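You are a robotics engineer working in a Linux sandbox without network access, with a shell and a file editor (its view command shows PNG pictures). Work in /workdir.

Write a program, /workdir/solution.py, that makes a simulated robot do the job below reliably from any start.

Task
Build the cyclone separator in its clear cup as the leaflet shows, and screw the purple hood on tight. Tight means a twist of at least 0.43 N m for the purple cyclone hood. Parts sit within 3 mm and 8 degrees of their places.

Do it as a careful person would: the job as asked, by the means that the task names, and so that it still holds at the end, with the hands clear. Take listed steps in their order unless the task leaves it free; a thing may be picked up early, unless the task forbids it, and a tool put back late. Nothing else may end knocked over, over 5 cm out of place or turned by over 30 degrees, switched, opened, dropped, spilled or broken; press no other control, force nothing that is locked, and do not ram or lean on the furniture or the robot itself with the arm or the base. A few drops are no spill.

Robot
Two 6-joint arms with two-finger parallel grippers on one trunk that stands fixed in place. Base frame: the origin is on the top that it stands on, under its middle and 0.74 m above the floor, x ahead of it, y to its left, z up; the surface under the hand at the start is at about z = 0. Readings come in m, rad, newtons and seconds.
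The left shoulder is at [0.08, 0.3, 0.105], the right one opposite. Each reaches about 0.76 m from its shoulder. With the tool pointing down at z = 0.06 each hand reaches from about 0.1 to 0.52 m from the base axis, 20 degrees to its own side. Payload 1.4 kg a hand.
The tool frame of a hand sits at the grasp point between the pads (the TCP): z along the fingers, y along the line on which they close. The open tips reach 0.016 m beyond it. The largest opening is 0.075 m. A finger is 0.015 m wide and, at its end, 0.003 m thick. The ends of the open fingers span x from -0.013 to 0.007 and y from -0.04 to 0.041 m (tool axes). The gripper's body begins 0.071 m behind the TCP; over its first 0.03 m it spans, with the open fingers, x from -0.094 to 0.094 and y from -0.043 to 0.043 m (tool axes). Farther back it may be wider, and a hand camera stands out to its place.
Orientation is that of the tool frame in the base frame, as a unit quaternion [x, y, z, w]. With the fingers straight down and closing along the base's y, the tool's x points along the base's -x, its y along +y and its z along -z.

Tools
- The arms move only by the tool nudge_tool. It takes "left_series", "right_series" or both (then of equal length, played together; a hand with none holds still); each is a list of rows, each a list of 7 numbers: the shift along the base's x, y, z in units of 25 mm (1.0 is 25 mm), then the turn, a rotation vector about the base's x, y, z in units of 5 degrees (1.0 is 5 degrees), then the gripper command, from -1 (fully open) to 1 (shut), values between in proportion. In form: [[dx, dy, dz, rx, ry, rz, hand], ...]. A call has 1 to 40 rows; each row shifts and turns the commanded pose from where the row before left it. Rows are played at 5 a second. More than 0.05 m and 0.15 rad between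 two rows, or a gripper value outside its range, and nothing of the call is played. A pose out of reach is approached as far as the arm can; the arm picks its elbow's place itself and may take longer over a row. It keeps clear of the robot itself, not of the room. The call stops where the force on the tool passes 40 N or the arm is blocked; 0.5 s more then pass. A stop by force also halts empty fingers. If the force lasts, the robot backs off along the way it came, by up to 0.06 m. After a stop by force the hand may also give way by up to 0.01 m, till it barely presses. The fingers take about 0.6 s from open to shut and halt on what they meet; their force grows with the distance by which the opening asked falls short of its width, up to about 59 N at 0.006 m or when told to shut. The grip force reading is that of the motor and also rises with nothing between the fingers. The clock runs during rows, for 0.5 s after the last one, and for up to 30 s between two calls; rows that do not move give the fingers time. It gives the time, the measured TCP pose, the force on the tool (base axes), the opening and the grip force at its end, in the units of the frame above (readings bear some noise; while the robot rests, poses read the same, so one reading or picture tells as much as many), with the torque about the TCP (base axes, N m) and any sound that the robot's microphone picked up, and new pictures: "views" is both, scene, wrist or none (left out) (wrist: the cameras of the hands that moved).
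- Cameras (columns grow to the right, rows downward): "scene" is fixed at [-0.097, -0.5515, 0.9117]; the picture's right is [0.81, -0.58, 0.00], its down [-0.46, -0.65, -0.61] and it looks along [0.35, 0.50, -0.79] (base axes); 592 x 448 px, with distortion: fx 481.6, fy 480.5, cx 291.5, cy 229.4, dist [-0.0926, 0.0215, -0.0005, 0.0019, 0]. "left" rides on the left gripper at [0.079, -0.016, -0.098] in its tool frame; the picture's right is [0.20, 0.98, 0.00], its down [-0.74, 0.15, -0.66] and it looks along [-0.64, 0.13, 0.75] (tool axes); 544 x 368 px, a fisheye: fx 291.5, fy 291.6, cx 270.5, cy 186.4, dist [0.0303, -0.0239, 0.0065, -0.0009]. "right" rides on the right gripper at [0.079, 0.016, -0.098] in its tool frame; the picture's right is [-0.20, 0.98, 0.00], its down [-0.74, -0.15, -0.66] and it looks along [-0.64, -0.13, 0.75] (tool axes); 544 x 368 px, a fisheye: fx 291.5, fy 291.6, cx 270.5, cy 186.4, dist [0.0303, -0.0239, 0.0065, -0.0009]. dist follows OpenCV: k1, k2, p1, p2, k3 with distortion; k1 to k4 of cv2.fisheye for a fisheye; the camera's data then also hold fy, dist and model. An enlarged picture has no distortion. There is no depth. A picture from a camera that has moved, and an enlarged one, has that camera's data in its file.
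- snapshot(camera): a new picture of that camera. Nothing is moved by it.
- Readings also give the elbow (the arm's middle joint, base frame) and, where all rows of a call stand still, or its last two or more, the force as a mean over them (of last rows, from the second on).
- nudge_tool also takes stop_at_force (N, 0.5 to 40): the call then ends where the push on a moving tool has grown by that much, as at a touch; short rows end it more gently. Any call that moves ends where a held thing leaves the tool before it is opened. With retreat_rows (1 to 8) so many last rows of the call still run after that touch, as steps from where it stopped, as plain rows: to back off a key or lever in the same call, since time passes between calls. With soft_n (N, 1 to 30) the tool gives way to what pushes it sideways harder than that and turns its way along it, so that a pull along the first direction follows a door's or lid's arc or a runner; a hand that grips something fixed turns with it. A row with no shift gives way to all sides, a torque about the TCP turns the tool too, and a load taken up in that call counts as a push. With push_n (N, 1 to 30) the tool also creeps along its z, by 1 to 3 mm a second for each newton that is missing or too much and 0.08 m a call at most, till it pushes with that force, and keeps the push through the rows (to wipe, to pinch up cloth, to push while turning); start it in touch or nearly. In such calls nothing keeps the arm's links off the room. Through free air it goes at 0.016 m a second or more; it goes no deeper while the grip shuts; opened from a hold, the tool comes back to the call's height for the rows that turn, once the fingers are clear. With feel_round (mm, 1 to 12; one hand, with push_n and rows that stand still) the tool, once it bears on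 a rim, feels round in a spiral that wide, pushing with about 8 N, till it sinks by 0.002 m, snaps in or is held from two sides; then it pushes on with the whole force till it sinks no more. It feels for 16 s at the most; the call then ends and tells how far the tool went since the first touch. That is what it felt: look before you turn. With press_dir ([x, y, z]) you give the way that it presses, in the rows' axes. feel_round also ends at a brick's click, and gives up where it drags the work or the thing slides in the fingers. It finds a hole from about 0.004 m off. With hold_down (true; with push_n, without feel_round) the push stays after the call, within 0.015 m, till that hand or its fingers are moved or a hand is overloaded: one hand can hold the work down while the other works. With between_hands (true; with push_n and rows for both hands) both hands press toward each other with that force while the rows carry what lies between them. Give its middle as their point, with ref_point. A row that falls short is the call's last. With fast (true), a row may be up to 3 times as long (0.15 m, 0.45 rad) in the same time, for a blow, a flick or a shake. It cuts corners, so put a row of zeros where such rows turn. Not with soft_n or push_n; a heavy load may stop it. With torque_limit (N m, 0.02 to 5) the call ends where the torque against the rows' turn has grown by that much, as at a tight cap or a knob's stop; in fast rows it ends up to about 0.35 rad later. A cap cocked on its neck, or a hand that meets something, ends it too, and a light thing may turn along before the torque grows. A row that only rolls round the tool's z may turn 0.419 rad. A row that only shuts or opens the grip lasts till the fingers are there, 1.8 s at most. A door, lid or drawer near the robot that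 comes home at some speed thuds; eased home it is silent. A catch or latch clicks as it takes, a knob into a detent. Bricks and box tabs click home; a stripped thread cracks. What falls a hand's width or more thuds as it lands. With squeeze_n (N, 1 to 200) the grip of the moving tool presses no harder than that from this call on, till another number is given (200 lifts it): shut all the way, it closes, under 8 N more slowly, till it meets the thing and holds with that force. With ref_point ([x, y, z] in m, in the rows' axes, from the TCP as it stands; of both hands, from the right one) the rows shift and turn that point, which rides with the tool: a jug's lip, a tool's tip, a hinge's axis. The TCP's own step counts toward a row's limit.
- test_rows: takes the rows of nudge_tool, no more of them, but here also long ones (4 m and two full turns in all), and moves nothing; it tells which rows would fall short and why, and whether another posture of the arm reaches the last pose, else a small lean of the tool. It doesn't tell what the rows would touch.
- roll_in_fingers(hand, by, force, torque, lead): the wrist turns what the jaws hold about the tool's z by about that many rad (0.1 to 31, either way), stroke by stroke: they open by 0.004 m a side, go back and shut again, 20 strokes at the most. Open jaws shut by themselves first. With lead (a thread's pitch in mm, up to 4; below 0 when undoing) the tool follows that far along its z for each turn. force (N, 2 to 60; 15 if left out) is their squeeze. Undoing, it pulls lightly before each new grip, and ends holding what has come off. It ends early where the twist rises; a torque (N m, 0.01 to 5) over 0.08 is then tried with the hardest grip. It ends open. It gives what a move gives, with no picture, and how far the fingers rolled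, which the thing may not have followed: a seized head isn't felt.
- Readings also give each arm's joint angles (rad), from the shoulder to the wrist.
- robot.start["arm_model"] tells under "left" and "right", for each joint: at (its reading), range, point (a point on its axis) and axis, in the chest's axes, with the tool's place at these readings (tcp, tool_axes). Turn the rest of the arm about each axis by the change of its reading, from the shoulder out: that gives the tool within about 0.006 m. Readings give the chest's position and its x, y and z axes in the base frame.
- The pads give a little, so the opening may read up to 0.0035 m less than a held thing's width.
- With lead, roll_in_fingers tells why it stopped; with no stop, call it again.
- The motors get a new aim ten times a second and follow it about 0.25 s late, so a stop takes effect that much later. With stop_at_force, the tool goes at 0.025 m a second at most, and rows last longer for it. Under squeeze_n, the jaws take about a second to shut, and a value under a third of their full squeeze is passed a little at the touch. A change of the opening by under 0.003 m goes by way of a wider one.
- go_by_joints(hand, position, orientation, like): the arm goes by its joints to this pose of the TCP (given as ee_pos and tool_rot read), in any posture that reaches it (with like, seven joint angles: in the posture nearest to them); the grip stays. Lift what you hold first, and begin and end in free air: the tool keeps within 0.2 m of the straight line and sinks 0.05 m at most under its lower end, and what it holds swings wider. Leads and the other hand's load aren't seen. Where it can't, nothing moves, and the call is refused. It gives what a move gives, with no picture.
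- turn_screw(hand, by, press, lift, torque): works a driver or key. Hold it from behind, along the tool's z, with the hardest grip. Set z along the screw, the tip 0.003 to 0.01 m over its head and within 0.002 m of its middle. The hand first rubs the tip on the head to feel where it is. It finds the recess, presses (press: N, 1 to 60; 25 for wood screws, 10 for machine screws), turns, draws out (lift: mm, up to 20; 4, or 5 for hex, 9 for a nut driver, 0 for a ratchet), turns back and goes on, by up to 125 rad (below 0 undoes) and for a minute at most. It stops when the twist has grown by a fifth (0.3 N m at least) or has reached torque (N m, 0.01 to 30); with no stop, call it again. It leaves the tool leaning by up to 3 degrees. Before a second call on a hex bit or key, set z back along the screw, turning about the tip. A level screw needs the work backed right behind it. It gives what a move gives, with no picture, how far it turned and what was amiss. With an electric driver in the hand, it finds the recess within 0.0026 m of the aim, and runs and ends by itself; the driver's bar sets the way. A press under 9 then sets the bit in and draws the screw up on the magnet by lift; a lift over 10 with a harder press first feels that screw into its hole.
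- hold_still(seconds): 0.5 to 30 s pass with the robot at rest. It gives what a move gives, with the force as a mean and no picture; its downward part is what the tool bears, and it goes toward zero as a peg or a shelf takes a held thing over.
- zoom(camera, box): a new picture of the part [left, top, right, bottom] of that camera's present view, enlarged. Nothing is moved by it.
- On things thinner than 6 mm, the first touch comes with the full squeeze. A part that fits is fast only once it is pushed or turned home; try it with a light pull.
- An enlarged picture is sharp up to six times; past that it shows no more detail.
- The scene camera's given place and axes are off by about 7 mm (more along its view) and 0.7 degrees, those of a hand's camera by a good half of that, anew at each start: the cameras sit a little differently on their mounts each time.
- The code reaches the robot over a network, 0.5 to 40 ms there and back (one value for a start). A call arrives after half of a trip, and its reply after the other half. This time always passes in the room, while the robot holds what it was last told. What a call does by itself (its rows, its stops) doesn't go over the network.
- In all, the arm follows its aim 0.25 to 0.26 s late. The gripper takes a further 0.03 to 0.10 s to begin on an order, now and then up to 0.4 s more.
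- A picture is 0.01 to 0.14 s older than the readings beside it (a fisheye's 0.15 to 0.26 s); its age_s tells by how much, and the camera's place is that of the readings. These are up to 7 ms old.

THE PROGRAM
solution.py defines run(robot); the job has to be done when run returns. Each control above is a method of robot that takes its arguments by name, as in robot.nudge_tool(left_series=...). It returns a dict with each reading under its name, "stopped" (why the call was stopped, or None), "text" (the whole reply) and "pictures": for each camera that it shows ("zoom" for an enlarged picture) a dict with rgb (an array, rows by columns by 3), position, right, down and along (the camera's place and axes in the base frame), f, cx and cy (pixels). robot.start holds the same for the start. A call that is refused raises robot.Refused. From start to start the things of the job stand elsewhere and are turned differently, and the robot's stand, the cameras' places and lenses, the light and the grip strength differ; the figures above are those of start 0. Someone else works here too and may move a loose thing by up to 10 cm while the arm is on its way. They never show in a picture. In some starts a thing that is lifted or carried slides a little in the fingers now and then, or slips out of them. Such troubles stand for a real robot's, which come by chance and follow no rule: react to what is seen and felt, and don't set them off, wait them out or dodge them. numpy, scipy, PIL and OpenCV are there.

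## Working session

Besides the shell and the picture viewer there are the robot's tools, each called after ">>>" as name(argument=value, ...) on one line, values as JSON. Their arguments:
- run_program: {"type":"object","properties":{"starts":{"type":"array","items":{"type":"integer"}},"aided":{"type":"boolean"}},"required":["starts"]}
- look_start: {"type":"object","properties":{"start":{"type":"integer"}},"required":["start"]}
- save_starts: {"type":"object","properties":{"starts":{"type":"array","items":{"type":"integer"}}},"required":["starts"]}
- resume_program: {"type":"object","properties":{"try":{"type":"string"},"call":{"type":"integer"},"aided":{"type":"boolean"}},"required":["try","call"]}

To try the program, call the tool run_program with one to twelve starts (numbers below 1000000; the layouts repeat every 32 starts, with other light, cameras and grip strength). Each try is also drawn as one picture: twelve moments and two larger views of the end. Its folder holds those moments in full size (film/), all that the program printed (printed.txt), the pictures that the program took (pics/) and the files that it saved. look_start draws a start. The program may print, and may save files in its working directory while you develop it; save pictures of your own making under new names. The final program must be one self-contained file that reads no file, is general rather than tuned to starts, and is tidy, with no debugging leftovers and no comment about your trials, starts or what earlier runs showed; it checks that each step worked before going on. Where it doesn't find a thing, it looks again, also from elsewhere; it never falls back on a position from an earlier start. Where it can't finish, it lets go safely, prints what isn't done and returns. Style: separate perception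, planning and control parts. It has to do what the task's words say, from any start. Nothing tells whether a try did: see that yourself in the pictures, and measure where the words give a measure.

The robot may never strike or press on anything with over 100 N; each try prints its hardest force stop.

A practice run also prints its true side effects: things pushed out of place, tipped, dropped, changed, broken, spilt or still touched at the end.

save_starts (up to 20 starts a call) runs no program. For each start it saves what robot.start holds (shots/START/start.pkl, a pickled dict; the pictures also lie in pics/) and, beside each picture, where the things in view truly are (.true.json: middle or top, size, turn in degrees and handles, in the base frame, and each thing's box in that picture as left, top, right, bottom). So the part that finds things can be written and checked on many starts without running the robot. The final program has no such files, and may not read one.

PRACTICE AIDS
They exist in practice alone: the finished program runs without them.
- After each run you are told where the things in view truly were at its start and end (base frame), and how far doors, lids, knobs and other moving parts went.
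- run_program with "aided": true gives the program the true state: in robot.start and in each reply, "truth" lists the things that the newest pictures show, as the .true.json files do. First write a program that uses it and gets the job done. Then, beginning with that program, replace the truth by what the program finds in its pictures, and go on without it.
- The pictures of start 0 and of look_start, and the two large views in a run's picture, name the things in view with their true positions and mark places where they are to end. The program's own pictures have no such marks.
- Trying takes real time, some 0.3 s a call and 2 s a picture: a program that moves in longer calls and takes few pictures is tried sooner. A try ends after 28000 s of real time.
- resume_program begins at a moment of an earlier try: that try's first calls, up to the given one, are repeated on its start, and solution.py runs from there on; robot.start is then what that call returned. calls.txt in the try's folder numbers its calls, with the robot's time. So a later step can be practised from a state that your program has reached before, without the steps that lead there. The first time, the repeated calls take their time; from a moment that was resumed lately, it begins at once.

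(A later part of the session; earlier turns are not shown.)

```bash
cd /workdir; cat src/c1_views.py src/c2_finding.py
```

```text
# =============================================================================
# Perception: pictures
# =============================================================================

# Log red/green, log blue/green and log brightness against the table: means, then spreads.
COLOURS = {
    "table": ((0, 0, 0), (0.04, 0.04, 0.45)),
    "grey": ((0.11, -0.05, -0.4), (0.05, 0.06, 0.6)),
    "black": ((0.11, -0.04, -1.2), (0.08, 0.08, 0.45)),
    "charcoal": ((0.16, -0.06, -0.65), (0.06, 0.06, 0.35)),
    "white": ((0.19, -0.13, 0.5), (0.07, 0.07, 0.25)),
    "wood": ((0.39, -0.46, -0.05), (0.08, 0.1, 0.4)),
    "yellow": ((0.4, -1.25, -0.4), (0.12, 0.3, 0.7)),
    "orange": ((0.87, -0.8, -0.3), (0.18, 0.3, 0.5)),
    "blue": ((-0.33, 0.41, -0.35), (0.13, 0.13, 0.4)),
    "purple": ((0.53, 0.57, -0.6), (0.17, 0.2, 0.5)),
}


def tints(rgb):
    red, green, blue = np.moveaxis(np.log(rgb + 6), -1, 0)
    return np.stack([red - green, blue - green, (red + green + blue) / 3], -1)


class Lens:
    """Maps points in a camera's own frame to pixels."""

    def __init__(self, picture):
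        self.height, self.width = picture["rgb"].shape[:2]
        self.focal = np.array([picture["f"], picture.get("fy", picture["f"])])
        self.centre = np.array([picture["cx"], picture["cy"]])
        self.model, self.dist = picture.get("model"), picture.get("dist")

    def pixels(self, points):
        flat, depth = points[..., :2], points[..., 2:]
        if self.model == "fisheye":
            r = norm(flat, axis=-1, keepdims=True) + 1e-12
            angle = np.minimum(np.arctan2(r, depth), 1.6)
            flat = flat / r * angle * np.polyval([*self.dist[::-1], 1], angle ** 2)
        else:
            flat = flat / np.maximum(depth, 1e-4)
            if self.model:
                k1, k2, p1, p2, k3 = self.dist
                x, y = flat[..., :1], flat[..., 1:]
                r2 = x * x + y * y
                flat = (flat * (np.polyval([k3, k2, k1, 1], r2) + 2 * p1 * y + 2 * p2 * x)
                        + r2 * (p2, p1))
        return flat * self.focal + self.centre

    def inside(self, pixels, border=3):
        return ((pixels > border) & (pixels < np.subtract((self.width, self.height), border + 1))
                ).all(-1)

    def box_round(self, points, least):
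        """A square box inside the picture that holds as many of the points as it can."""
        size = np.array([self.width, self.height])
        pixels = np.clip(self.pixels(points), 0, size)
        low, high = pixels.min(0), pixels.max(0)
        half = np.clip((high - low).max() / 2 + 4, least / 2, size.min() / 2)
        middle = np.clip((low + high) / 2, half, size - half)
        return [int(value) for value in (*(middle - half), *(middle + half))]


def reported_pose(picture):
    return frame([picture["right"], picture["down"], picture["along"]], picture["position"])


class View:
    """A picture, its camera's pose, and which of its pixels the robot covers."""

    def __init__(self, picture, pose, covers):
        self.picture, self.lens, self.pose = picture, Lens(picture), pose
        self.covered = np.zeros(picture["rgb"].shape[:2], np.uint8)
        self.table_tint, self.likenesses = None, {}
        for balls in covers:
            self.cover(balls)

    def cover(self, balls):
        centres = apply(inv(self.pose), balls[:, :3])
        ahead = centres[:, 2] > balls[:, 3] + 0.01
        if ahead.any():
            sphere = np.vstack([circle(1.08, 8), circle(0.75, 4, 0.75), circle(0.75, 4, -0.75)])
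            outline = self.lens.pixels(centres[ahead, None] + balls[ahead, 3:, None] * sphere)
            hull = cv2.convexHull(np.clip(outline, -9000, 9000).reshape(-1, 2).astype(np.int32))
            cv2.fillConvexPoly(self.covered, hull, 1)
            cv2.polylines(self.covered, [hull], True, 1, 5)

    def project(self, points):
        return self.lens.pixels((points - place(self.pose)) @ self.pose[:3, :3])

    def scale(self, point):
        """Pixels to the metre at that point."""
        return self.lens.focal[0] / norm(point - place(self.pose), axis=-1)

    def index(self, pixels):
        rounded = np.clip(pixels + 0.5, 0, (self.lens.width - 1, self.lens.height - 1)).astype(int)
        return rounded[..., 1], rounded[..., 0]

    def shows(self, points):
        pixels = self.project(points)
        return self.lens.inside(pixels) & (self.covered[self.index(pixels)] == 0)

    def unhidden(self, points, things):
        """Which of the points (n x 3) are in view with none of the things before them."""
        seen, eye = self.shows(points), place(self.pose)
        rays = points - eye
        for thing in things:
            shape, middle = thing.kind.shape, thing.middle - eye
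            along = np.clip(rays @ middle / (rays * rays).sum(1), 0, 1)
            near = seen & (norm(rays * along[:, None] - middle, axis=1) < shape.size)
            if near.any():
                local = apply(inv(thing.pose), np.vstack([eye, points[near]]))
                seen[near] = ~shape.hides(local[1:], local[0])
        return seen

    @cached_property
    def smooth(self):
        return cv2.GaussianBlur(self.picture["rgb"].astype(np.float32), (0, 0), 0.7)

    def measure_table(self, points):
        """The table's tint, taken as that of the bluer among these points; None if few show."""
        points = points[self.shows(points)]
        if len(points) < 100:
            return None
        found = tints(self.smooth[self.index(self.project(points))])
        low, high = np.percentile(found[:, 0], (10, 35))
        return np.median(found[(found[:, 0] >= low) & (found[:, 0] <= high)], 0)

    def likeness(self, colour, points):
        """How much the picture has that colour at the points, and which of them it shows."""
        if colour not in self.likenesses:
            seen = tints(self.smooth[::2, ::2]) - self.table_tint
            like, table = (np.exp(-0.5 * (((seen - mean) / spread) ** 2).sum(-1))
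                           for mean, spread in (COLOURS[colour], COLOURS["table"]))
            self.likenesses[colour] = (like / (like + table + 0.04)).astype(np.float16)
        pixels = self.project(points)
        rows, columns = self.index(pixels)
        shown = self.lens.inside(pixels) & (self.covered[rows, columns] == 0)
        return self.likenesses[colour][rows // 2, columns // 2] * shown, shown

    @cached_property
    def edge_maps(self):
        """For twelve directions, how much of an edge lies near each pixel (half size)."""
        image = cv2.GaussianBlur(self.smooth, (0, 0), 0.8)
        dx, dy = (cv2.Sobel(image, cv2.CV_32F, i, 1 - i) / 4 for i in (1, 0))
        xx, xy, yy, level = (cv2.resize(values.sum(2), None, None, 0.5, 0.5, cv2.INTER_AREA)
                             for values in (dx * dx, dx * dy, dy * dy, image / 3))
        strength = (xx + yy) / (level + 40) ** 2
        strength /= strength + 0.08 ** 2
        angle = np.arctan2(2 * xy, xx - yy) / 2
        maps = []
        for direction in np.arange(12, dtype=np.float32) * np.pi / 12:
            near = cv2.GaussianBlur(strength * np.cos(angle - direction) ** 12, (0, 0), 0.9)
            maps.append(1.5 * (near - 0.7 * cv2.blur(near, (15, 15))))
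        return np.array(maps, np.float16)

    def edge_score(self, pixels, normals):
        """How well each set of pixels lies on edges that run across the normals."""
        direction = np.round(np.arctan2(normals[:, 1], normals[:, 0]) / (np.pi / 12)).astype(int)
        rows, columns = self.index(pixels)
        usable = self.lens.inside(pixels) & (self.covered[rows, columns] == 0)
        _, height, width = self.edge_maps.shape
        values = self.edge_maps[direction % 12, np.minimum(rows // 2, height - 1),
                                np.minimum(columns // 2, width - 1)]
        return (values * usable).sum(-1, dtype=float)

    def edges_across(self, pixels, normals, width):
        """Offsets along each normal of the four strongest edges, and their strengths."""
        offsets = np.arange(-width - 2, width + 3.0)
        spots = pixels[:, None] + normals[:, None] * offsets[:, None]
        sideways = normals[:, None, ::-1] * (1.2, -1.2)
        colours = sum(cv2.remap(self.smooth, (spots + k * sideways).astype(np.float32), None,
                                cv2.INTER_CUBIC, borderMode=cv2.BORDER_REPLICATE)
                      for k in (-1, 0, 1)) / 3
        slope = norm(colours[:, 2:] - colours[:, :-2], axis=2)
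        before, here, after = slope[:, :-2], slope[:, 1:-1], slope[:, 2:]
        exact = offsets[2:-2] + (before - after) / 2 / np.minimum(before - 2 * here + after, -1e-6)
        contrast = here / (colours[:, 2:-2].mean(2) + 40)
        peak = (here > before) & (here >= after) & (contrast > 0.025)
        strength = peak * contrast ** 2 / (contrast ** 2 + 0.08 ** 2)
        best = np.argsort(-strength, axis=1)[:, :4]
        return np.take_along_axis(exact, best, 1), np.take_along_axis(strength, best, 1)


# =============================================================================
# Perception: laying the shapes' edges on those in the pictures
# =============================================================================

class Outline:
    """The edge points of some things that one view should show."""

    def __init__(self, view, things, others):
        points, directions = [], []
        for thing in things:
            eye = place(inv(thing.pose) @ view.pose)
            step = min(5 / view.scale(thing.middle), thing.kind.shape.size / 6)
            local, along = thing.kind.shape.edges(eye, max(step, thing.kind.shape.size / 40))
            points.append(apply(thing.pose, local))
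            directions.append(along @ thing.pose[:3, :3].T)
        points, directions = np.vstack(points), np.vstack(directions)
        seen = view.unhidden(points, [*things, *others])
        self.view, self.points = view, points[seen]
        self.pixels = view.project(self.points)
        tangents = view.project(self.points + 1e-4 * directions[seen]) - self.pixels
        self.normals = tangents[:, ::-1] * (-1, 1) / (norm(tangents, axis=1, keepdims=True) + 1e-12)

    def search(self, width):
        self.offsets, self.strengths = self.view.edges_across(self.pixels, self.normals, width)

    def compare(self, motion, centre, spread):
        """For each moved point: its distance to an edge, a weight, and a Jacobian row."""
        points = apply(motion, self.points)
        moved = ((self.view.project(points + 1e-5 * np.eye(4, 3, -1)[:, None]) - self.pixels)
                 * self.normals).sum(-1)
        misses = self.offsets - moved[0][:, None]
        weights = self.strengths * np.exp(-0.5 * (misses / spread) ** 2)
        total = weights.sum(1) + 1e-12
        sure = np.minimum(1, 1.5 * (weights * self.strengths).sum(1) / total)
        slopes = (moved[1:] - moved[0]).T / 1e-5
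        return ((weights * misses).sum(1) / total, sure * total / (total + 0.15),
                np.c_[slopes, np.cross(points - centre, slopes)])


@dataclass
class Fit:
    pose: np.ndarray            # where the first of the things turned out to be
    motion: np.ndarray          # what moves them all there
    support: float = 0.0        # the share of their edges that was found
    count: int = 0              # how many edge points were in view
    information: np.ndarray = field(default_factory=lambda: np.zeros((6, 6)))


def outlines(views, things, others, motion):
    moved = [thing.at(motion @ thing.pose) for thing in things]
    found = (Outline(view, moved, others) for view in views)
    return [outline for outline in found if len(outline.points) >= 8]


def refine(views, things, others, centre, doubt, motion, widths=(6, 3)):
    """Improves a motion of the things; doubt is the covariance of a twist round centre."""
    trust, anchor = inv(doubt), shift(*centre)
    for width in widths:
        seen, start = outlines(views, things, others, motion), motion
        if not seen:
            return Fit(things[0].pose, np.eye(4))
        for outline in seen:
            outline.search(width)
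        for spread in np.geomspace(width / 2, max(width / 5, 0.7), 4):
            pivot = place(motion @ anchor)
            rows = [outline.compare(motion @ inv(start), pivot, spread) for outline in seen]
            misses, weights, jacobian = map(np.concatenate, zip(*rows))
            weighted = jacobian.T * weights / spread ** 2 / max(1, weights.sum() / 60)
            information = weighted @ jacobian
            pull = weighted @ misses - trust @ gap(motion @ anchor, anchor)
            motion = twist(np.linalg.solve(information + trust, pull), pivot) @ motion
    return Fit(motion @ things[0].pose, motion, weights.mean(), len(weights), information)


def promising(views, things, others, motions, count):
    """The few distinct motions that put most edges of the things on edges in the views."""
    seen = outlines(views, things, others, np.eye(4))
    scores, total = np.zeros(len(motions)), sum(len(outline.points) for outline in seen)
    for outline in seen:
        some = slice(None, None, 1 + total * len(motions) // 500000)
        pixels = outline.view.project(apply(motions, outline.points[some]))
        scores += some.step * outline.view.edge_score(pixels, outline.normals[some]) / (total + 20)
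    if seen:
        probe = seen[0].view.project(apply(motions, seen[0].points[::len(seen[0].points) // 8]))
        for _ in range(count):
            best = scores.argmax()
            if np.isfinite(scores[best]):
                yield scores[best], motions[best]
            scores[norm(probe - probe[best], axis=2).max(1) < 6] = -np.inf


def align(views, options, others, doubt, trials, centre=None, tries=2):
    """Finds which option (a list of things) matches the views best, and how it must move.

    The trials are twists to start from; they and the doubt are about the centre,
    or about the middle of an option's first thing.
    """
    starts = []
    for things in options:
        pivot = things[0].middle if centre is None else centre
        starts += [(score, things, pivot, motion) for score, motion
                   in promising(views, things, others, twist(trials, pivot), tries)]
    starts.sort(key=lambda start: -start[0])
    fits = [refine(views, things, others, pivot, doubt, motion)
            for _, things, pivot, motion in starts[:tries]]
    return max(fits, key=lambda fit: fit.support * fit.count / (fit.count + 20),
               default=Fit(options[0][0].pose, np.eye(4)))


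def doubts(*sigmas, axes=np.eye(4)):
    """The covariance of a twist from six spreads (mm, degrees) along the given axes."""
    root = np.kron(np.eye(2), axes[:3, :3]) * np.array(sigmas) * np.repeat([MM, DEG], 3)
    return root @ root.T


def trial_twists(x=(0,), y=(0,), z=(0,), about_x=(0,), about_y=(0,), about_z=(0,), axes=np.eye(4)):
    """All combinations of shifts (mm) and turns (degrees) along the given axes."""
    steps = np.c_[tuple(grid(x, y, z, about_x, about_y, about_z))] * np.repeat([MM, DEG], 3)
    return (steps.reshape(-1, 3) @ axes[:3, :3].T).reshape(-1, 6)


# =============================================================================
# Perception: finding and measuring things
# =============================================================================

SURE = 0.55     # the edge support from which a fit is believed
SCENE_CAMERA_DOUBT = doubts(15, 15, 15, 0.8, 0.8, 0.8)
HAND_CAMERA_DOUBT = doubts(30, 30, 30, 6, 6, 6)


def table_points(centre, half_x, half_y, step):
    x, y = grid(centre[0] + span(half_x, step), centre[1] + span(half_y, step))
    return np.c_[x, y, np.zeros(len(x))]


def colour_share(views, thing, others):
    """How much of its colour the views show on the thing, and how much of it they show."""
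    points = apply(thing.pose, thing.kind.dabs)
    like, shown = 0.0, 0.0
    for view in views:
        seen = view.unhidden(points, others)
        like += (view.likeness(thing.kind.colour, points)[0] * seen).mean(dtype=float)
        shown += seen.mean()
    return like / (shown + 0.2), shown


def colour_peaks(views, kind, region, taken, lying):
    """Places in the region (centre, half sizes) that have the kind's colour, best first."""
    size, radius = kind.shape.size, kind.shape.radius
    points = dabs((radius / MM / 2, radius / MM)) if lying else kind.dabs
    places = table_points(*region, np.clip(size / 7, 0.005, 0.02))
    for thing in taken:
        places = places[thing.distance(places + (0, 0, 0.008)) > 0.6 * radius]
    like, shown = np.zeros((2, len(places)))
    for view in views:
        near = view.lens.inside(view.project(places), -40)
        values, seen = view.likeness(kind.colour, places[near, None] + points)
        like[near] += values.mean(1, dtype=float)
        shown[near] += seen.mean(1)
    share = like / (shown + 0.2)
    while len(share) and share.max() > 0.2:
        best = places[share.argmax()]
        yield best
        share[norm(places - best, axis=1) < max(0.35 * size, 0.018)] = 0


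def resting_poses(kind, spot, lying):
    """The ways that a thing may rest on the table at the spot."""
    if lying:
        slope, foot = kind.lying
        middle = kind.shape.middle[2]
        return (shift(*spot) @ rz(np.arange(0, 360, 15) * DEG)
                @ shift(-middle * np.sin(slope * DEG), 0, foot * MM) @ ry(slope * DEG))
    yaws = span(np.pi / 2 if kind is STAND else 30 * DEG, 15 * DEG) if kind.period else [0]
    return shift(*spot) @ rz(yaws)


def best_views(views, thing, others, count=3):
    """The views that show most of the thing, and largest."""
    points = apply(thing.pose, thing.kind.dabs)
    worth = [view.unhidden(points, others).mean() ** 2 * min(view.scale(thing.middle), 1500)
             for view in views]
    return [views[i] for i in np.argsort(worth)[::-1][:count] if worth[i] > 0.3 * max(worth)]


def fit_on_table(views, kind, spot, others, lying):
    """The resting pose near the spot that matches best, and how well (0 to 1)."""
    options = [[Thing(kind, pose)] for pose in resting_poses(kind, spot, lying)]
    reach = np.clip(kind.shape.size / MM * 0.3, 16 if lying else 12, 45)
    shifts = span(reach, max(2, reach / 10))
    turns = span(5, 2.5 if kind.shape.size > 0.08 else 5) if kind.period else (0,)
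    best = (0.0, None)
    for view in best_views(views, options[0][0], others):
        fit = align([view], options, others, doubts(30, 30, 1, 0.3, 0.3, 15),
                    trial_twists(shifts, shifts, about_z=turns), tries=3)
        share = colour_share([view], Thing(kind, fit.pose), others)[0]
        score = fit.support * min(1, 0.4 + share) * fit.count / (fit.count + 6)
        best = max(best, (score, fit.pose), key=lambda pair: pair[0])
        if not 0.3 < score < SURE + 0.1:
            break
    return best


def collide(a, b):
    """Whether two things overlap too much for both to be there."""
    return (a.distance(b.middle[None])[0] < 0.004 * (a.kind is b.kind) - 0.002
            or b.distance(a.middle[None])[0] < -0.002
            or min(a.distance(b.hull).min(), b.distance(a.hull).min()) < -0.009)


def find(views, kind, count, region, others):
    """Up to so many things of the kind on the table, none of them where the others are."""
    found, doubtful = [], []

    def accept(thing):
        if len(found) < count and not any(collide(thing, other) for other in others + found):
            found.append(thing)

    for lying in (False, True) if kind.lying else (False,):
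        peaks = colour_peaks(views, kind, region, others + found, lying)
        for spot in itertools.islice(peaks, 2 * count + (3 if lying else 10)):
            if len(found) == count:
                return found
            score, pose = fit_on_table(views, kind, spot, others + found, lying)
            if score > SURE + 0.1:
                accept(Thing(kind, pose))
            elif score > SURE - 0.1:
                doubtful.append((score, Thing(kind, pose)))
    for _, thing in sorted(doubtful, key=lambda pair: -pair[0]):
        accept(thing)
    return found


def has_left(views, thing, others):
    """Whether the views show the thing's place, and the thing is not there."""
    share, shown = colour_share(views, thing, others)
    return shown > 0.6 and share < 0.2


def measure_loose(view, thing, others):
    """Where a thing on the table appears in a close view."""
    level = tilt(thing.pose) < 45 * DEG
    turns = span(9, 3) if thing.kind.period or not level else (0,)
    shifts = span(14, 1)
    return align([view], [[thing]], others, doubts(15, 15, 3, 0.8, 0.8, 10),
                 trial_twists(shifts, shifts, span(4, 2), about_z=turns), tries=3)


def measure_held(view, thing, others, tool):
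    """Where a part in the fingers appears; it may have slid and swung between the pads."""
    options = [[thing.at(twist(np.r_[0, 0, 0, tool[:3, 1] * swing], place(tool)) @ thing.pose)]
               for swing in span(16, 8) * DEG]
    trials = trial_twists(span(8, 1), span(3, 1), span(9, 1.5), about_y=span(3, 3), axes=tool)
    near = align([view], [[thing]], others, doubts(3, 2, 3, 2, 3, 2, axes=tool), trials,
                 place(tool))
    if near.support > SURE + 0.1:
        return near
    far = align([view], options, others, doubts(8, 4, 8, 4, 6, 4, axes=tool), trials,
                place(tool), tries=4)
    return far if far.support > near.support + 0.04 else near


def measure_seated(views, thing, others):
    """Where a part in the assembly appears; it may sit high or askew."""
    turns = span(4, 4)
    trials = trial_twists(span(5, 1), span(5, 1), (-1.5, 0, 1.5, 3, 5, 7), turns, turns)
    return align(views, [[thing]], others, doubts(4, 4, 4, 3, 3, 4), trials, tries=3)


def measure_assembly(view, fixed, others):
    """How far from its believed place the assembly appears in a hand camera's view."""
    shifts = span(6, 0.75)
    fit = align([view], [fixed], others, doubts(2, 2, 2, 0.35, 0.35, 0.35),
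                trial_twists(shifts, shifts, span(3, 1.5), axes=view.pose), place(view.pose))
    return fit if fit.support > SURE - 0.1 and fit.count > 25 else Fit(fixed[0].pose, np.eye(4))


def measure_camera(view, jig, reach, doubt):
    """The true pose of a camera whose aim is within reach (degrees) of what is thought."""
    turns = span(reach, max(reach / 20, 0.05))
    trials = trial_twists(z=span(2 * reach, 2 * reach), about_x=turns, about_y=turns,
                          about_z=span(0.6 * reach, 0.2 * reach), axes=view.pose)
    fit = align([view], [[jig]], [], doubt, trials, place(view.pose), 3)
    fit = refine([view], [jig], [], place(view.pose), doubt, fit.motion)
    return inv(fit.motion) @ view.pose, fit


def measure_tcp(views, mount):
    """Where the grasp point lies in a hand camera's frame, from views of the open fingers."""
    views = [View(view.picture, mount, []) for view in views]
    shifts = span(10, 1)
    fit = align(views, [[Thing(OPEN_FINGERS, np.eye(4))]], [], doubts(5, 5, 5, 0.5, 0.5, 0.5),
                trial_twists(shifts, shifts, span(10, 2)), place(mount))
    return place(inv(mount) @ fit.motion) if fit.support > SURE else None


# =============================================================================
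# Perception: calibrating an arm
# =============================================================================

ERROR_SPREAD = np.r_[np.array([0.8, 0.8, 0.8, 3.5, 2, 3]) * DEG, np.array([22, 22, 12]) * MM,
                     np.array([0.5, 0.5, 0.1]) * DEG, [4 * MM] * 3, [0.4 * DEG] * 3]
JOINT_NOISE = np.array([0.14, 0.06, 0.06, 0.1, 0.1, 0.15]) * DEG


def camera_slopes(model, joints):
    """How the camera's pose changes with each of the model's errors."""
    camera = model.camera(joints)
    return np.stack([gap(model.changed(step).camera(joints), camera) / 1e-5
                     for step in 1e-5 * np.eye(18)], -1)


def sighting_noise(slopes):
    loose = slopes[..., :6] * JOINT_NOISE
    return loose @ loose.swapaxes(-1, -2) + doubts(0.5, 0.5, 0.5, 0.1, 0.1, 0.1)


class Calibration:
    """Fits an arm's errors to the poses at which its camera was seen to be."""

    def __init__(self, model):
        self.model = model
        self.covariance = np.diag(ERROR_SPREAD ** 2)
        self.sightings = []
        self.tcp = None

    @property
    def done(self):
        return len(self.sightings) >= 3 and self.tcp is not None

    def add(self, joints, camera, information):
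        self.sightings.append((joints, camera, inv(information + inv(HAND_CAMERA_DOUBT))))
        self.solve()

    def solve(self):
        joints, cameras, covariances = map(np.array, zip(*self.sightings))
        for _ in range(5):
            slopes = camera_slopes(self.model, joints)
            misses = gap(cameras, self.model.camera(joints))
            trust = inv(covariances + sighting_noise(slopes))
            oddness = np.einsum("ni,nij,nj->n", misses, trust, misses)
            trust /= np.maximum(1, oddness / max(20, 3 * np.median(oddness)))[:, None, None] ** 2
            information = (np.einsum("nia,nij,njb->ab", slopes, trust, slopes)
                           + np.diag(ERROR_SPREAD ** -2))
            pull = (np.einsum("nia,nij,nj->a", slopes, trust, misses)
                    - self.model.errors / ERROR_SPREAD ** 2)
            if self.tcp is not None:
                now = place(inv(self.model.mount))
                slope = np.array([place(inv(self.model.changed(step).mount)) - now
                                  for step in 1e-5 * np.eye(18)]) / 1e-5
                information += slope @ slope.T / (0.5 * MM) ** 2
                pull += slope @ (self.tcp - now) / (0.5 * MM) ** 2
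            self.covariance = inv(information)
            self.model = self.model.changed(self.covariance @ pull)

    def doubt(self, joints):
        """The expected error of the camera's aim, in degrees."""
        slopes = camera_slopes(self.model, joints)
        spread = np.diag(slopes @ self.covariance @ slopes.T)
        return np.sqrt(spread[:3].sum() / 0.3 ** 2 + spread[3:].sum()) / DEG

    def gain(self, joints):
        """How much a sighting from each posture would tell."""
        slopes = camera_slopes(self.model, joints)
        expected = slopes @ self.covariance @ slopes.swapaxes(-1, -2)
        return np.linalg.slogdet(np.eye(6) + expected @ inv(sighting_noise(slopes)))[1]
```

```bash
cd /workdir; cat src/d_planning.py src/e_control.py
```

```text
# =============================================================================
# Planning: clearance and paths
# =============================================================================

ROOMY = 0.05        # clearances above this are all the same
TIGHT = 0.003       # the least clearance that is allowed
BERTH = 0.025       # the clearance wanted on the way
ROW_TIME = 0.2


@dataclass
class Load:
    """A part in the fingers, with its pose in the tool frame."""
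    thing: Thing
    pose: np.ndarray


class Space:
    """All that one arm has to keep clear of; the hand also stays above the floor."""

    def __init__(self, model, things, other_arm, floor=0.0):
        self.model, self.things, self.other_arm, self.floor = model, things, other_arm, floor

    def clearance(self, joints, opening, load=None, target=None):
        """The least distance to anything, for each set of joint angles.

        With a target the hand is at work on it: the fingers may touch it, and
        may come closer to the table and the assembly, which are known best.
        """
        upper, *_, tool = self.model.links(joints)
        fingers = moved_balls(tool, finger_balls(opening))
        links, hand = np.split(arm_balls(self.model, joints), [sum(map(len, LINK_BALLS))], 1)
        if load:
            hull = load.thing.kind.shape.hull
            carried = moved_balls(tool @ load.pose, np.c_[hull, np.zeros(len(hull))])
            hand = np.concatenate([hand, carried], 1)
        leeway = 3 if target else 1
        tips = (fingers[..., 2] - fingers[..., 3]).min(1) - self.floor
        found = [np.where(tips > 0.0015, ROOMY, tips) if target else tips,
                 (hand[..., 2] - hand[..., 3]).min(1) - self.floor]
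        for thing in self.things:
            if load and thing is load.thing:
                continue
            found.append(self.to_thing(thing, hand))
            if thing.kind is not ARM_FOOT:
                found.append(self.to_thing(thing, links))
            if thing is not target:
                found.append(self.to_thing(thing, fingers) * (leeway if thing.fixed else 1))
        found.append(self.to_balls(hand, moved_balls(upper, LINK_BALLS[0])))
        found.append(self.to_balls(np.concatenate([links, hand, fingers[:, ::6]], 1)[:, ::2],
                                   self.other_arm[None]) - 0.02)
        return np.minimum(np.min(found, 0), ROOMY)

    @staticmethod
    def to_thing(thing, balls):
        reach = thing.kind.shape.size + ROOMY + balls[..., 3]
        near = ((balls[..., :3] - thing.middle) ** 2).sum(-1) < reach ** 2
        distance = np.full(near.shape, np.inf)
        if near.any():
            distance[near] = thing.distance(balls[near][:, :3]) - balls[near][:, 3]
        return distance.min(1)

    @staticmethod
    def to_balls(balls, others):
        a, b = balls[..., :3], others[..., :3]
        square = ((a * a).sum(-1)[:, :, None] + (b * b).sum(-1)[:, None]
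                  - 2 * a @ b.swapaxes(1, 2))
        return (np.sqrt(np.abs(square)) - balls[..., 3:] - others[:, None, :, 3]).min((1, 2))


def efforts(model, joints):
    """How long each leg between joint angles is, turns counted as metres too."""
    tools = model.tool(joints)
    steps = gap(tools[1:], tools[:-1])
    return np.max([norm(steps[:, :3], axis=1), 0.33 * norm(steps[:, 3:], axis=1),
                   0.25 * np.abs(np.diff(joints, axis=0)).max(1)], 0)


def timed(model, corners, speed):
    """Joint angles row by row along the corners, starting and ending gently."""
    dense = np.vstack([np.linspace(a, b, 6)[:-1] for a, b in zip(corners, corners[1:])]
                      + [corners[-1]])
    along = np.r_[0, np.cumsum(efforts(model, dense) + 1e-9)]
    count = int(np.ceil(along[-1] / (speed * ROW_TIME)))
    ticks = np.linspace(0, along[-1], 4 * count + 1)
    even = np.c_[tuple(np.interp(ticks, along, column) for column in dense.T)]
    padded = np.pad(even, ((4, 4), (0, 0)), "edge")
    return np.lib.stride_tricks.sliding_window_view(padded, 5, axis=0).mean(-1)[::4]


def raised(model, joints, random, count=150):
    """Joint angles that lift the hand from here, by various amounts and ways."""
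    tool = model.tool(joints)
    out = (place(tool) - model.foot) * (1, 1, 0)
    radius = norm(out)
    rise, pull, lean = random.random((3, count, 1))
    steps = np.c_[rise * (0, 0, 0.22) + pull ** 2 * (0.3 - radius) * out / radius,
                  lean ** 2 * np.cross(out / radius, (0, 0, 1)) * 35 * DEG]
    options = model.solve(twist(steps, place(tool)) @ tool)
    return np.vstack([joints, options[joint_room(options) > 0.04]])


def routes(space, start, end, opening, load=None, berth=BERTH):
    """Collision-free ways between two postures, as lists of corners, best first."""
    random = np.random.default_rng(0)
    first, second = (raised(space.model, joints, random) for joints in (start, end))
    picks = [(0, 0)] + [(random.integers(len(first)) * (random.random() > 0.2),
                         random.integers(len(second)) * (random.random() > 0.2))
                        for _ in range(120)]
    ways = [np.array([start, first[i], second[j], end]) for i, j in dict.fromkeys(picks)]
    lengths = [efforts(space.model, way).sum() for way in ways]
    at_ends = space.clearance(np.array([start, end]), opening, load)
    least = min(TIGHT * berth / BERTH, at_ends.min() - 0.001)
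    found = []
    for index in np.argsort(lengths):
        if len(found) > 2 and lengths[index] > sorted(cost for cost, _ in found)[1]:
            break
        clear = space.clearance(timed(space.model, ways[index], 0.06), opening, load)
        if clear.min() > least:
            crowding = np.maximum(1 - clear / berth, 0) ** 2
            found.append((lengths[index] + 0.4 * crowding.sum(), index))
    return [ways[index] for _, index in sorted(found)[:4]]


def parkings(side):
    """High postures that are turned away from the other arm."""
    outward, radius = np.array([(45, 80, 115, 115), (0.25, 0.25, 0.25, 0.38)])
    return backward(side, shift(*BASE * (1, side, 0)) @ rz(side * outward * DEG)
                    @ shift(radius, 0, 0.28) @ pointing(0, 42 * DEG))


def lookouts(space, count=2500):
    """Assorted postures in which the hand is well clear of everything."""
    low, high = (-110, 0.1, 0.14, -75, -10, -25), (110, 0.5, 0.32, 75, 55, 25)
    azimuth, radius, height, yaw, pitch, roll = np.random.default_rng(0).uniform(
        low, high, (count, 6)).T
    joints = space.model.solve(shift(*space.model.foot) @ rz(azimuth * DEG)
                               @ shift(radius, 0, height)
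                               @ pointing(yaw * DEG, pitch * DEG, roll * DEG))
    joints = joints[joint_room(joints) > 0.07]
    return joints[space.clearance(joints, FULL_OPENING) > BERTH]


# =============================================================================
# Planning: which hand grips a part how
# =============================================================================

PITCHES = np.arange(-20, 61, 5) * DEG
SPINS = np.arange(24) * 15 * DEG
BACK_OFF = shift(z=-0.045)
LOOK_ABOVE = 0.007
LIFT = 0.025
DETOUR_COST = 12.0


@dataclass
class Spot:
    """Where a part is to be put, and the heights above it that matter on the way."""
    pose: np.ndarray
    entry: float = 0.005
    clear: float = LIFT
    final: bool = False
    period: float = 0.0

    def above(self, height):
        return shift(z=height) @ self.pose


@dataclass
class Move:
    """One pick and place; the grip is the tool's pose in the part's frame."""
    cost: float
    hand: str
    thing: Thing
    grip: np.ndarray
    spot: Spot
    grip_at_spot: np.ndarray = field(repr=False)


def openings(kind):
    """The fingers' opening before they grip a part, and when they let it go."""
    width = kind.width * MM
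    return min(width + 0.024, FULL_OPENING), width + 0.011


def grips(kind):
    """Tool poses in the part's frame: a row for each way to hold it, a column for each spin."""
    pitch, side = grid(PITCHES, (-1, 1) if kind.aside else (0,))
    height = (kind.tips + 5 * np.cos(pitch) + 6.5 * np.abs(np.sin(pitch))) * MM
    ways = shift(0, side * kind.aside * MM, height) @ pointing(0, pitch) @ shift(*-PAD)
    return rz(SPINS) @ ways[:, None]


def posture_cost(space, tools, opening, load=None, target=None):
    """What speaks against each tool pose: tight room, joint limits, a long reach."""
    joints = space.model.solve(tools)
    room = joint_room(joints)
    valid = room > 0.035
    cost = np.full(room.shape, np.inf)
    if valid.any():
        clear = space.clearance(joints[valid], opening, load, target)
        reach = norm((place(tools[valid]) - space.model.foot)[:, :2], axis=1)
        cost[valid] = np.where(clear > TIGHT, (0.02 / np.clip(clear, TIGHT, 0.02)) ** 2 - 1, np.inf)
        cost[valid] += (np.maximum(0.15 / room[valid] - 1, 0) + ((reach - 0.3) / 0.25) ** 2
                        + (joints[valid][:, 5] / (90 * DEG)) ** 2)
    return cost


def worst_cost(space, stages, opening, target):
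    """The highest cost over several stages, each checked only where the earlier ones work."""
    cost = np.zeros(stages[0].shape[:-2])
    for tools in stages:
        cost[joint_room(space.model.solve(tools)) < 0.035] = np.inf
    for tools in stages:
        open_ = np.isfinite(cost)
        cost[open_] = np.maximum(cost[open_], posture_cost(space, tools[open_], opening,
                                                           target=target))
    return cost


def pick_cost(space, thing, pose, grip):
    tools = pose @ grip
    cost = worst_cost(space, [tools, tools @ BACK_OFF, shift(z=LIFT) @ tools],
                      openings(thing.kind)[0], thing)
    pitch = np.arccos(np.clip(-grip[..., 2, 2], -1, 1)) * np.sign(-grip[..., 2, 0])
    level = np.abs(tools[..., 2, 1]) < np.sin(8 * DEG)
    return np.where(level, cost + ((pitch - 22 * DEG) / (20 * DEG)) ** 2, np.inf)


def over_spot(model, kind, spot, grip):
    """The tool with the part over the assembly, leaning it as little as the reach allows."""
    out = (place(spot.pose) - model.foot) * (1, 1, 0)
    axis = np.cross(out / norm(out), (0, 0, 1))
    tools = None
    for lean in np.array([18, 12, 6, 0]) * DEG:
        part = spot.above(spot.clear + kind.shape.radius * np.sin(lean))
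        option = twist(np.r_[0, 0, 0, axis * lean], place(part)) @ part @ grip
        fits = joint_room(model.solve(option)) > 0.06
        tools = option if tools is None else np.where(fits[..., None, None], option, tools)
    return tools


def place_cost(space, thing, spot, grip):
    tools = spot.pose @ grip
    stages = [tools, tools @ BACK_OFF, spot.above(spot.entry + LOOK_ABOVE) @ grip,
              over_spot(space.model, thing.kind, spot, grip)]
    cost = worst_cost(space, stages, openings(thing.kind)[1], thing)
    return np.where(np.abs(tools[..., 2, 1]) < np.sin(20 * DEG), cost, np.inf)


def spin_to(target, pose, period):
    """The turn about the target's axis that it allows and that is nearest to the pose."""
    spin = heading(inv(target) @ pose)
    return round(spin / period) * period if period else spin


def tool_for(arm, target, period):
    """The tool pose that brings the arm's load to the target with the least turning."""
    return target @ rz(spin_to(target, arm.held.pose, period)) @ inv(arm.load.pose)


def pairings(period):
    """Which spins at the pick (rows) go with which at the place (columns)."""
    if not period:
        return np.zeros((len(SPINS), len(SPINS)))
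    return np.where(np.abs(wrap(SPINS[:, None] - SPINS, period)) < DEG, 0, np.inf)


class MovePlanner:
    """Ranks the ways of bringing parts to spots, in the world as it stands."""

    def __init__(self, spaces):
        self.spaces = spaces
        self.known = {}

    def table(self, cost_of, hand, thing, where):
        key = (cost_of, hand, thing if cost_of is pick_cost else thing.kind, id(where))
            self.known[key] = where, cost_of(self.spaces[hand], thing, where, grips(thing.kind))
        return self.known[key][1]

    def direct(self, thing, spot, start=None, count=12):
        """The best single moves to the spot, from the part's pose or another start."""
        start = thing.pose if start is None else start
        grip = grips(thing.kind)
        moves = []
        for hand in self.spaces:
            picking = self.table(pick_cost, hand, thing, start)
            if np.isfinite(picking).any():
                placing = self.table(place_cost, hand, thing, spot)
                cost = picking[:, :, None] + placing[:, None] + pairings(spot.period)
                best, ends = cost.min(2), cost.argmin(2)
                for index in np.argsort(best, axis=None)[:count]:
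                    way, spin = np.unravel_index(index, best.shape)
                    if np.isfinite(best[way, spin]):
                        moves.append(Move(best[way, spin], hand, thing, grip[way, spin], spot,
                                          grip[way, ends[way, spin]]))
        return sorted(moves, key=lambda move: move.cost)

    def cost(self, thing, spot, start=None):
        return min((move.cost for move in self.direct(thing, spot, start, 1)), default=np.inf)

    def match(self, things, spots):
        """The part and spot to begin with, such that the others remain within reach."""
        costs = np.minimum([[self.cost(thing, spot) for spot in spots] for thing in things], 100)
        return min(((things[i], spots[j]) for i, j in zip(*linear_sum_assignment(costs))),
                   key=lambda pair: self.cost(*pair))

    def moves(self, thing, spot, stopovers):
        """The first moves toward the spot, best first: direct ones, or to a stopover."""
        moves = self.direct(thing, spot)
        if not moves or moves[0].cost > DETOUR_COST + 6:
            for stopover in stopovers():
                first = self.direct(thing, stopover, count=3)
                onward = self.cost(thing, spot, stopover.pose) if first else np.inf
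                for move in first:
                    move.cost += onward + DETOUR_COST
                moves += [move for move in first if np.isfinite(move.cost)]
        return sorted(moves, key=lambda move: move.cost)


def screwing_stroke(spaces, hood):
    """The hand and the grips, in clockwise order, of the best stroke on the hood."""
    yaws = np.arange(72 + 20) * -5 * DEG
    grip = rz(yaws) @ grips(HOOD)[:, :1]
    tools = shift(*place(hood.pose)) @ grip
    best = (np.inf, None, None)
    for hand, space in spaces.items():
        stages = [tools, shift(z=0.006) @ tools, tools @ BACK_OFF]
        cost = worst_cost(space, stages, openings(HOOD)[0], hood)
        cost += ((PITCHES[:, None] - 20 * DEG) / (20 * DEG)) ** 2
        for count in (21, 17, 13, 9):
            worst = np.lib.stride_tricks.sliding_window_view(cost, count, axis=1).max(-1)
            way, first = np.unravel_index(worst.argmin(), worst.shape)
            total = worst[way, first] + 100 / count
            if total < best[0]:
                best = (total, hand, grip[way, first:first + count])
    return best[1:]


# =============================================================================
# Control: one arm
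# =============================================================================

FRICTION_LAG = np.array([0.3, 0.75, 0.5, 0.45, 0.3, 0.3]) * DEG
BACKLASH = np.array([0.175, 0, 0, 0, 0, 0]) * DEG
TRAVEL, CARRY, APPROACH, INSERT = 0.2, 0.15, 0.06, 0.03     # metres a second
ROW_UNITS = np.repeat([25 * MM, 5 * DEG], 3)
MOST_ROWS = 40


class Link:
    """The robot and its latest readings."""

    def __init__(self, robot):
        self.robot, self.readings = robot, dict(robot.start)

    def call(self, control, **arguments):
        try:
            reply = getattr(self.robot, control)(**arguments)
        except self.robot.Refused as refusal:
            raise Trouble(f"{control} was refused: {refusal}") from None
        self.readings.update(reply)
        return reply


class Arm:
    """Moves one arm through joint angles, making up for the lag of its soft joints."""

    def __init__(self, link, name):
        self.link, self.name, self.side = link, name, SIDE[name]
        self.aim = self.readout
        self.trend = np.zeros(6, int)                       # the way each joint last turned
        self.lags = np.outer((0, 1, -1), FRICTION_LAG)      # one row for each trend
        self.opening, self.load = FULL_OPENING, None
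        self.home, self.parking = self.readout, parkings(self.side)[0]
        camera = reported_pose(link.readings["pictures"][name])
        tool = shift(*self.read("ee_pos"))
        tool[:3, :3] = Rotation.from_quat(self.read("tool_rot")).as_matrix()
        self.calibration = Calibration(ArmModel(self.side, inv(tool) @ camera))

    def read(self, what):
        return np.array(self.link.readings[f"{self.name}_{what}"])

    @property
    def readout(self):
        return np.delete(self.read("joint angles"), 2)

    @property
    def joints(self):
        return self.readout - self.trend * BACKLASH

    @property
    def model(self):
        return self.calibration.model

    @property
    def tool(self):
        return self.model.tool(self.joints)

    @property
    def width(self):
        return float(self.read("gripper_width"))

    @property
    def held(self):
        """The part in the fingers, where it now is."""
        return self.load.thing.at(self.tool @ self.load.pose)

    def series(self, aims):
        poses = forward(self.side, np.vstack([self.aim, aims]))
        fingers = np.full(len(aims), 1 - 2 * self.opening / FULL_OPENING)
        rows = np.c_[gap(poses[1:], poses[:-1]) / ROW_UNITS, fingers]
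        return {f"{self.name}_series": rows.tolist()}

    def reaches(self, postures):
        """Whether the robot itself would let the arm take these postures in turn."""
        return "every row is in reach" in self.link.call("test_rows", **self.series(postures))["text"]

    def play(self, aims, **options):
        aims = np.vstack([self.aim, aims])
        parts = (efforts(self.model, aims) / 0.044).astype(int) + 1
        aims = np.vstack([np.linspace(a, b, n + 1)[1:] for a, b, n in zip(aims, aims[1:], parts)])
        for first in range(0, len(aims), MOST_ROWS):
            batch = aims[first:first + MOST_ROWS]
            stopped = self.link.call("nudge_tool", **self.series(batch), **options)["stopped"]
            self.aim = self.readout if stopped else batch[-1]
            if stopped:
                raise Trouble(f"the {self.name} arm was stopped: {stopped}")

    def reset_aim(self):
        """Makes the robot's commanded pose the present one, from which rows then count."""
        aim = self.readout
        tool = forward(self.side, aim)
        self.link.call("go_by_joints", hand=self.name, position=place(tool).tolist(),
                       orientation=Rotation.from_matrix(tool[:3, :3]).as_quat().tolist(),
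                       like=self.read("joint angles").tolist())
        self.aim = aim

    def follow(self, corners, speed, touching=False):
        """Moves through the joint angles, aiming ahead of each joint that has to turn."""
        reached = self.joints
        aim = self.readout + np.clip(self.aim - self.readout, self.lags[-1], self.lags[1])
        aims, driven, each = [], np.zeros(6, bool), np.arange(6)
        for joints in timed(self.model, np.vstack([reached, corners]), speed)[1:]:
            ahead = joints - reached
            turns = (np.abs(ahead) > 0.1 * DEG) | (driven & (ahead * self.trend > 0))
            self.trend = np.where(turns, np.sign(ahead), self.trend).astype(int)
            reached, driven = np.where(turns, joints, reached), driven | turns
            aim = np.where(turns, joints + self.trend * BACKLASH + self.lags[self.trend, each], aim)
            aims.append(aim)
        self.play(aims + [aim] * (speed > INSERT))
        if touching:
            return
        if efforts(self.model, np.array([self.joints, corners[-1]]))[0] > 0.016:
            self.reset_aim()
            raise Trouble(f"the {self.name} arm fell short")
        surprise = driven * np.clip(self.aim - self.readout - self.lags[self.trend, each], -DEG, DEG)
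        self.lags[self.trend, each] += 0.5 * surprise
        self.lags[-self.trend, each] += 0.2 * surprise

    def straight(self, tools, speed, touching=False):
        """Moves the tool in straight lines through the poses."""
        tools = [self.tool, *tools]
        corners = self.model.solve(np.vstack([line(a, b)[1:] for a, b in zip(tools, tools[1:])]))
        if joint_room(corners).min() < -0.01:
            raise Trouble(f"the {self.name} arm cannot reach that far")
        self.follow(corners, speed, touching)

    def settle(self, tool, point, tolerance):
        """Corrects the tool till a point on it is within the tolerance, seen from above."""
        for _ in range(3):
            if norm((apply(self.tool, point[None]) - apply(tool, point[None]))[0, :2]) < tolerance:
                break
            self.straight([tool], INSERT)

    def set_fingers(self, opening, **options):
        self.opening = opening
        self.play([self.aim] * 3, **options)

    def holds(self, kind):
        return self.opening == 0 and abs(self.width / MM - kind.width) < min(3.5, 0.7 * kind.width)

    def grip(self, thing):
        self.set_fingers(0.0, squeeze_n=thing.kind.squeeze)
        if not self.holds(thing.kind):
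            raise Trouble(f"the fingers closed to {self.width / MM:.0f} mm")
        self.load = Load(thing, inv(self.tool) @ thing.pose)

    def let_go(self, opening):
        """Stops pressing, then opens the fingers."""
        self.play([self.readout])
        self.load = None
        self.set_fingers(opening)


# =============================================================================
# Control: the hands' ways over the bench
# =============================================================================

TALLEST_PART = 0.11


class Mover:
    """Brings one hand at a time from posture to posture, while the other is parked."""

    def __init__(self, arms, bench):
        self.arms, self.bench, self.active = arms, bench, None

    def space(self, arm, high=False):
        """What the arm has to avoid; high also keeps it above parts that are not known."""
        other, = (other for other in self.arms.values() if other is not arm)
        return Space(arm.model, self.bench.obstacles, arm_balls(other.model, other.parking),
                     TALLEST_PART if high else 0.0)

    def spaces(self):
        return {name: self.space(arm) for name, arm in self.arms.items() if arm.calibration.done}

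    def rise(self):
        """Lifts both hands from where they start."""
        for arm in self.arms.values():
            up = shift(z=0.015) @ arm.tool
            leaning = shift(*place(up)[:2], 0.2) @ pointing(0, 25 * DEG)
            arm.follow(arm.model.solve(np.array([up, leaning])), CARRY, touching=True)
            arm.reset_aim()

    def travel(self, arm, end, opening=None):
        if joint_room(end) < 0:
            raise Trouble(f"the {arm.name} arm cannot reach that far")
        if self.active not in (None, arm):
            self.park(self.active)
        if opening is not None:
            arm.opening = opening
        width = max(arm.opening, arm.width)
        space = self.space(arm, high=bool(self.bench.missing()))
        if space.clearance(np.array([arm.joints, end]), width, arm.load).min() < TIGHT:
            space = self.space(arm)
        for way in routes(space, arm.joints, end, width, arm.load):
            if arm.reaches(timed(arm.model, way, 0.4)[1:]):
                self.active = arm
                arm.follow(way[1:], CARRY if arm.load else TRAVEL)
                return
        raise Trouble(f"no free way was found for the {arm.name} arm")

    def park(self, arm):
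        if np.abs(arm.joints - arm.parking).max() > 3 * DEG:
            self.travel(arm, arm.parking)
        self.active = None

    def back_off(self, arm):
        """Draws the hand back along its fingers, or else upward, as far as it can."""
        tools = np.array([arm.tool @ BACK_OFF, shift(z=0.045) @ arm.tool, shift(z=0.02) @ arm.tool])
        for tool in tools[joint_room(arm.model.solve(tools)) > 0][:1]:
            arm.straight([tool], APPROACH)
```

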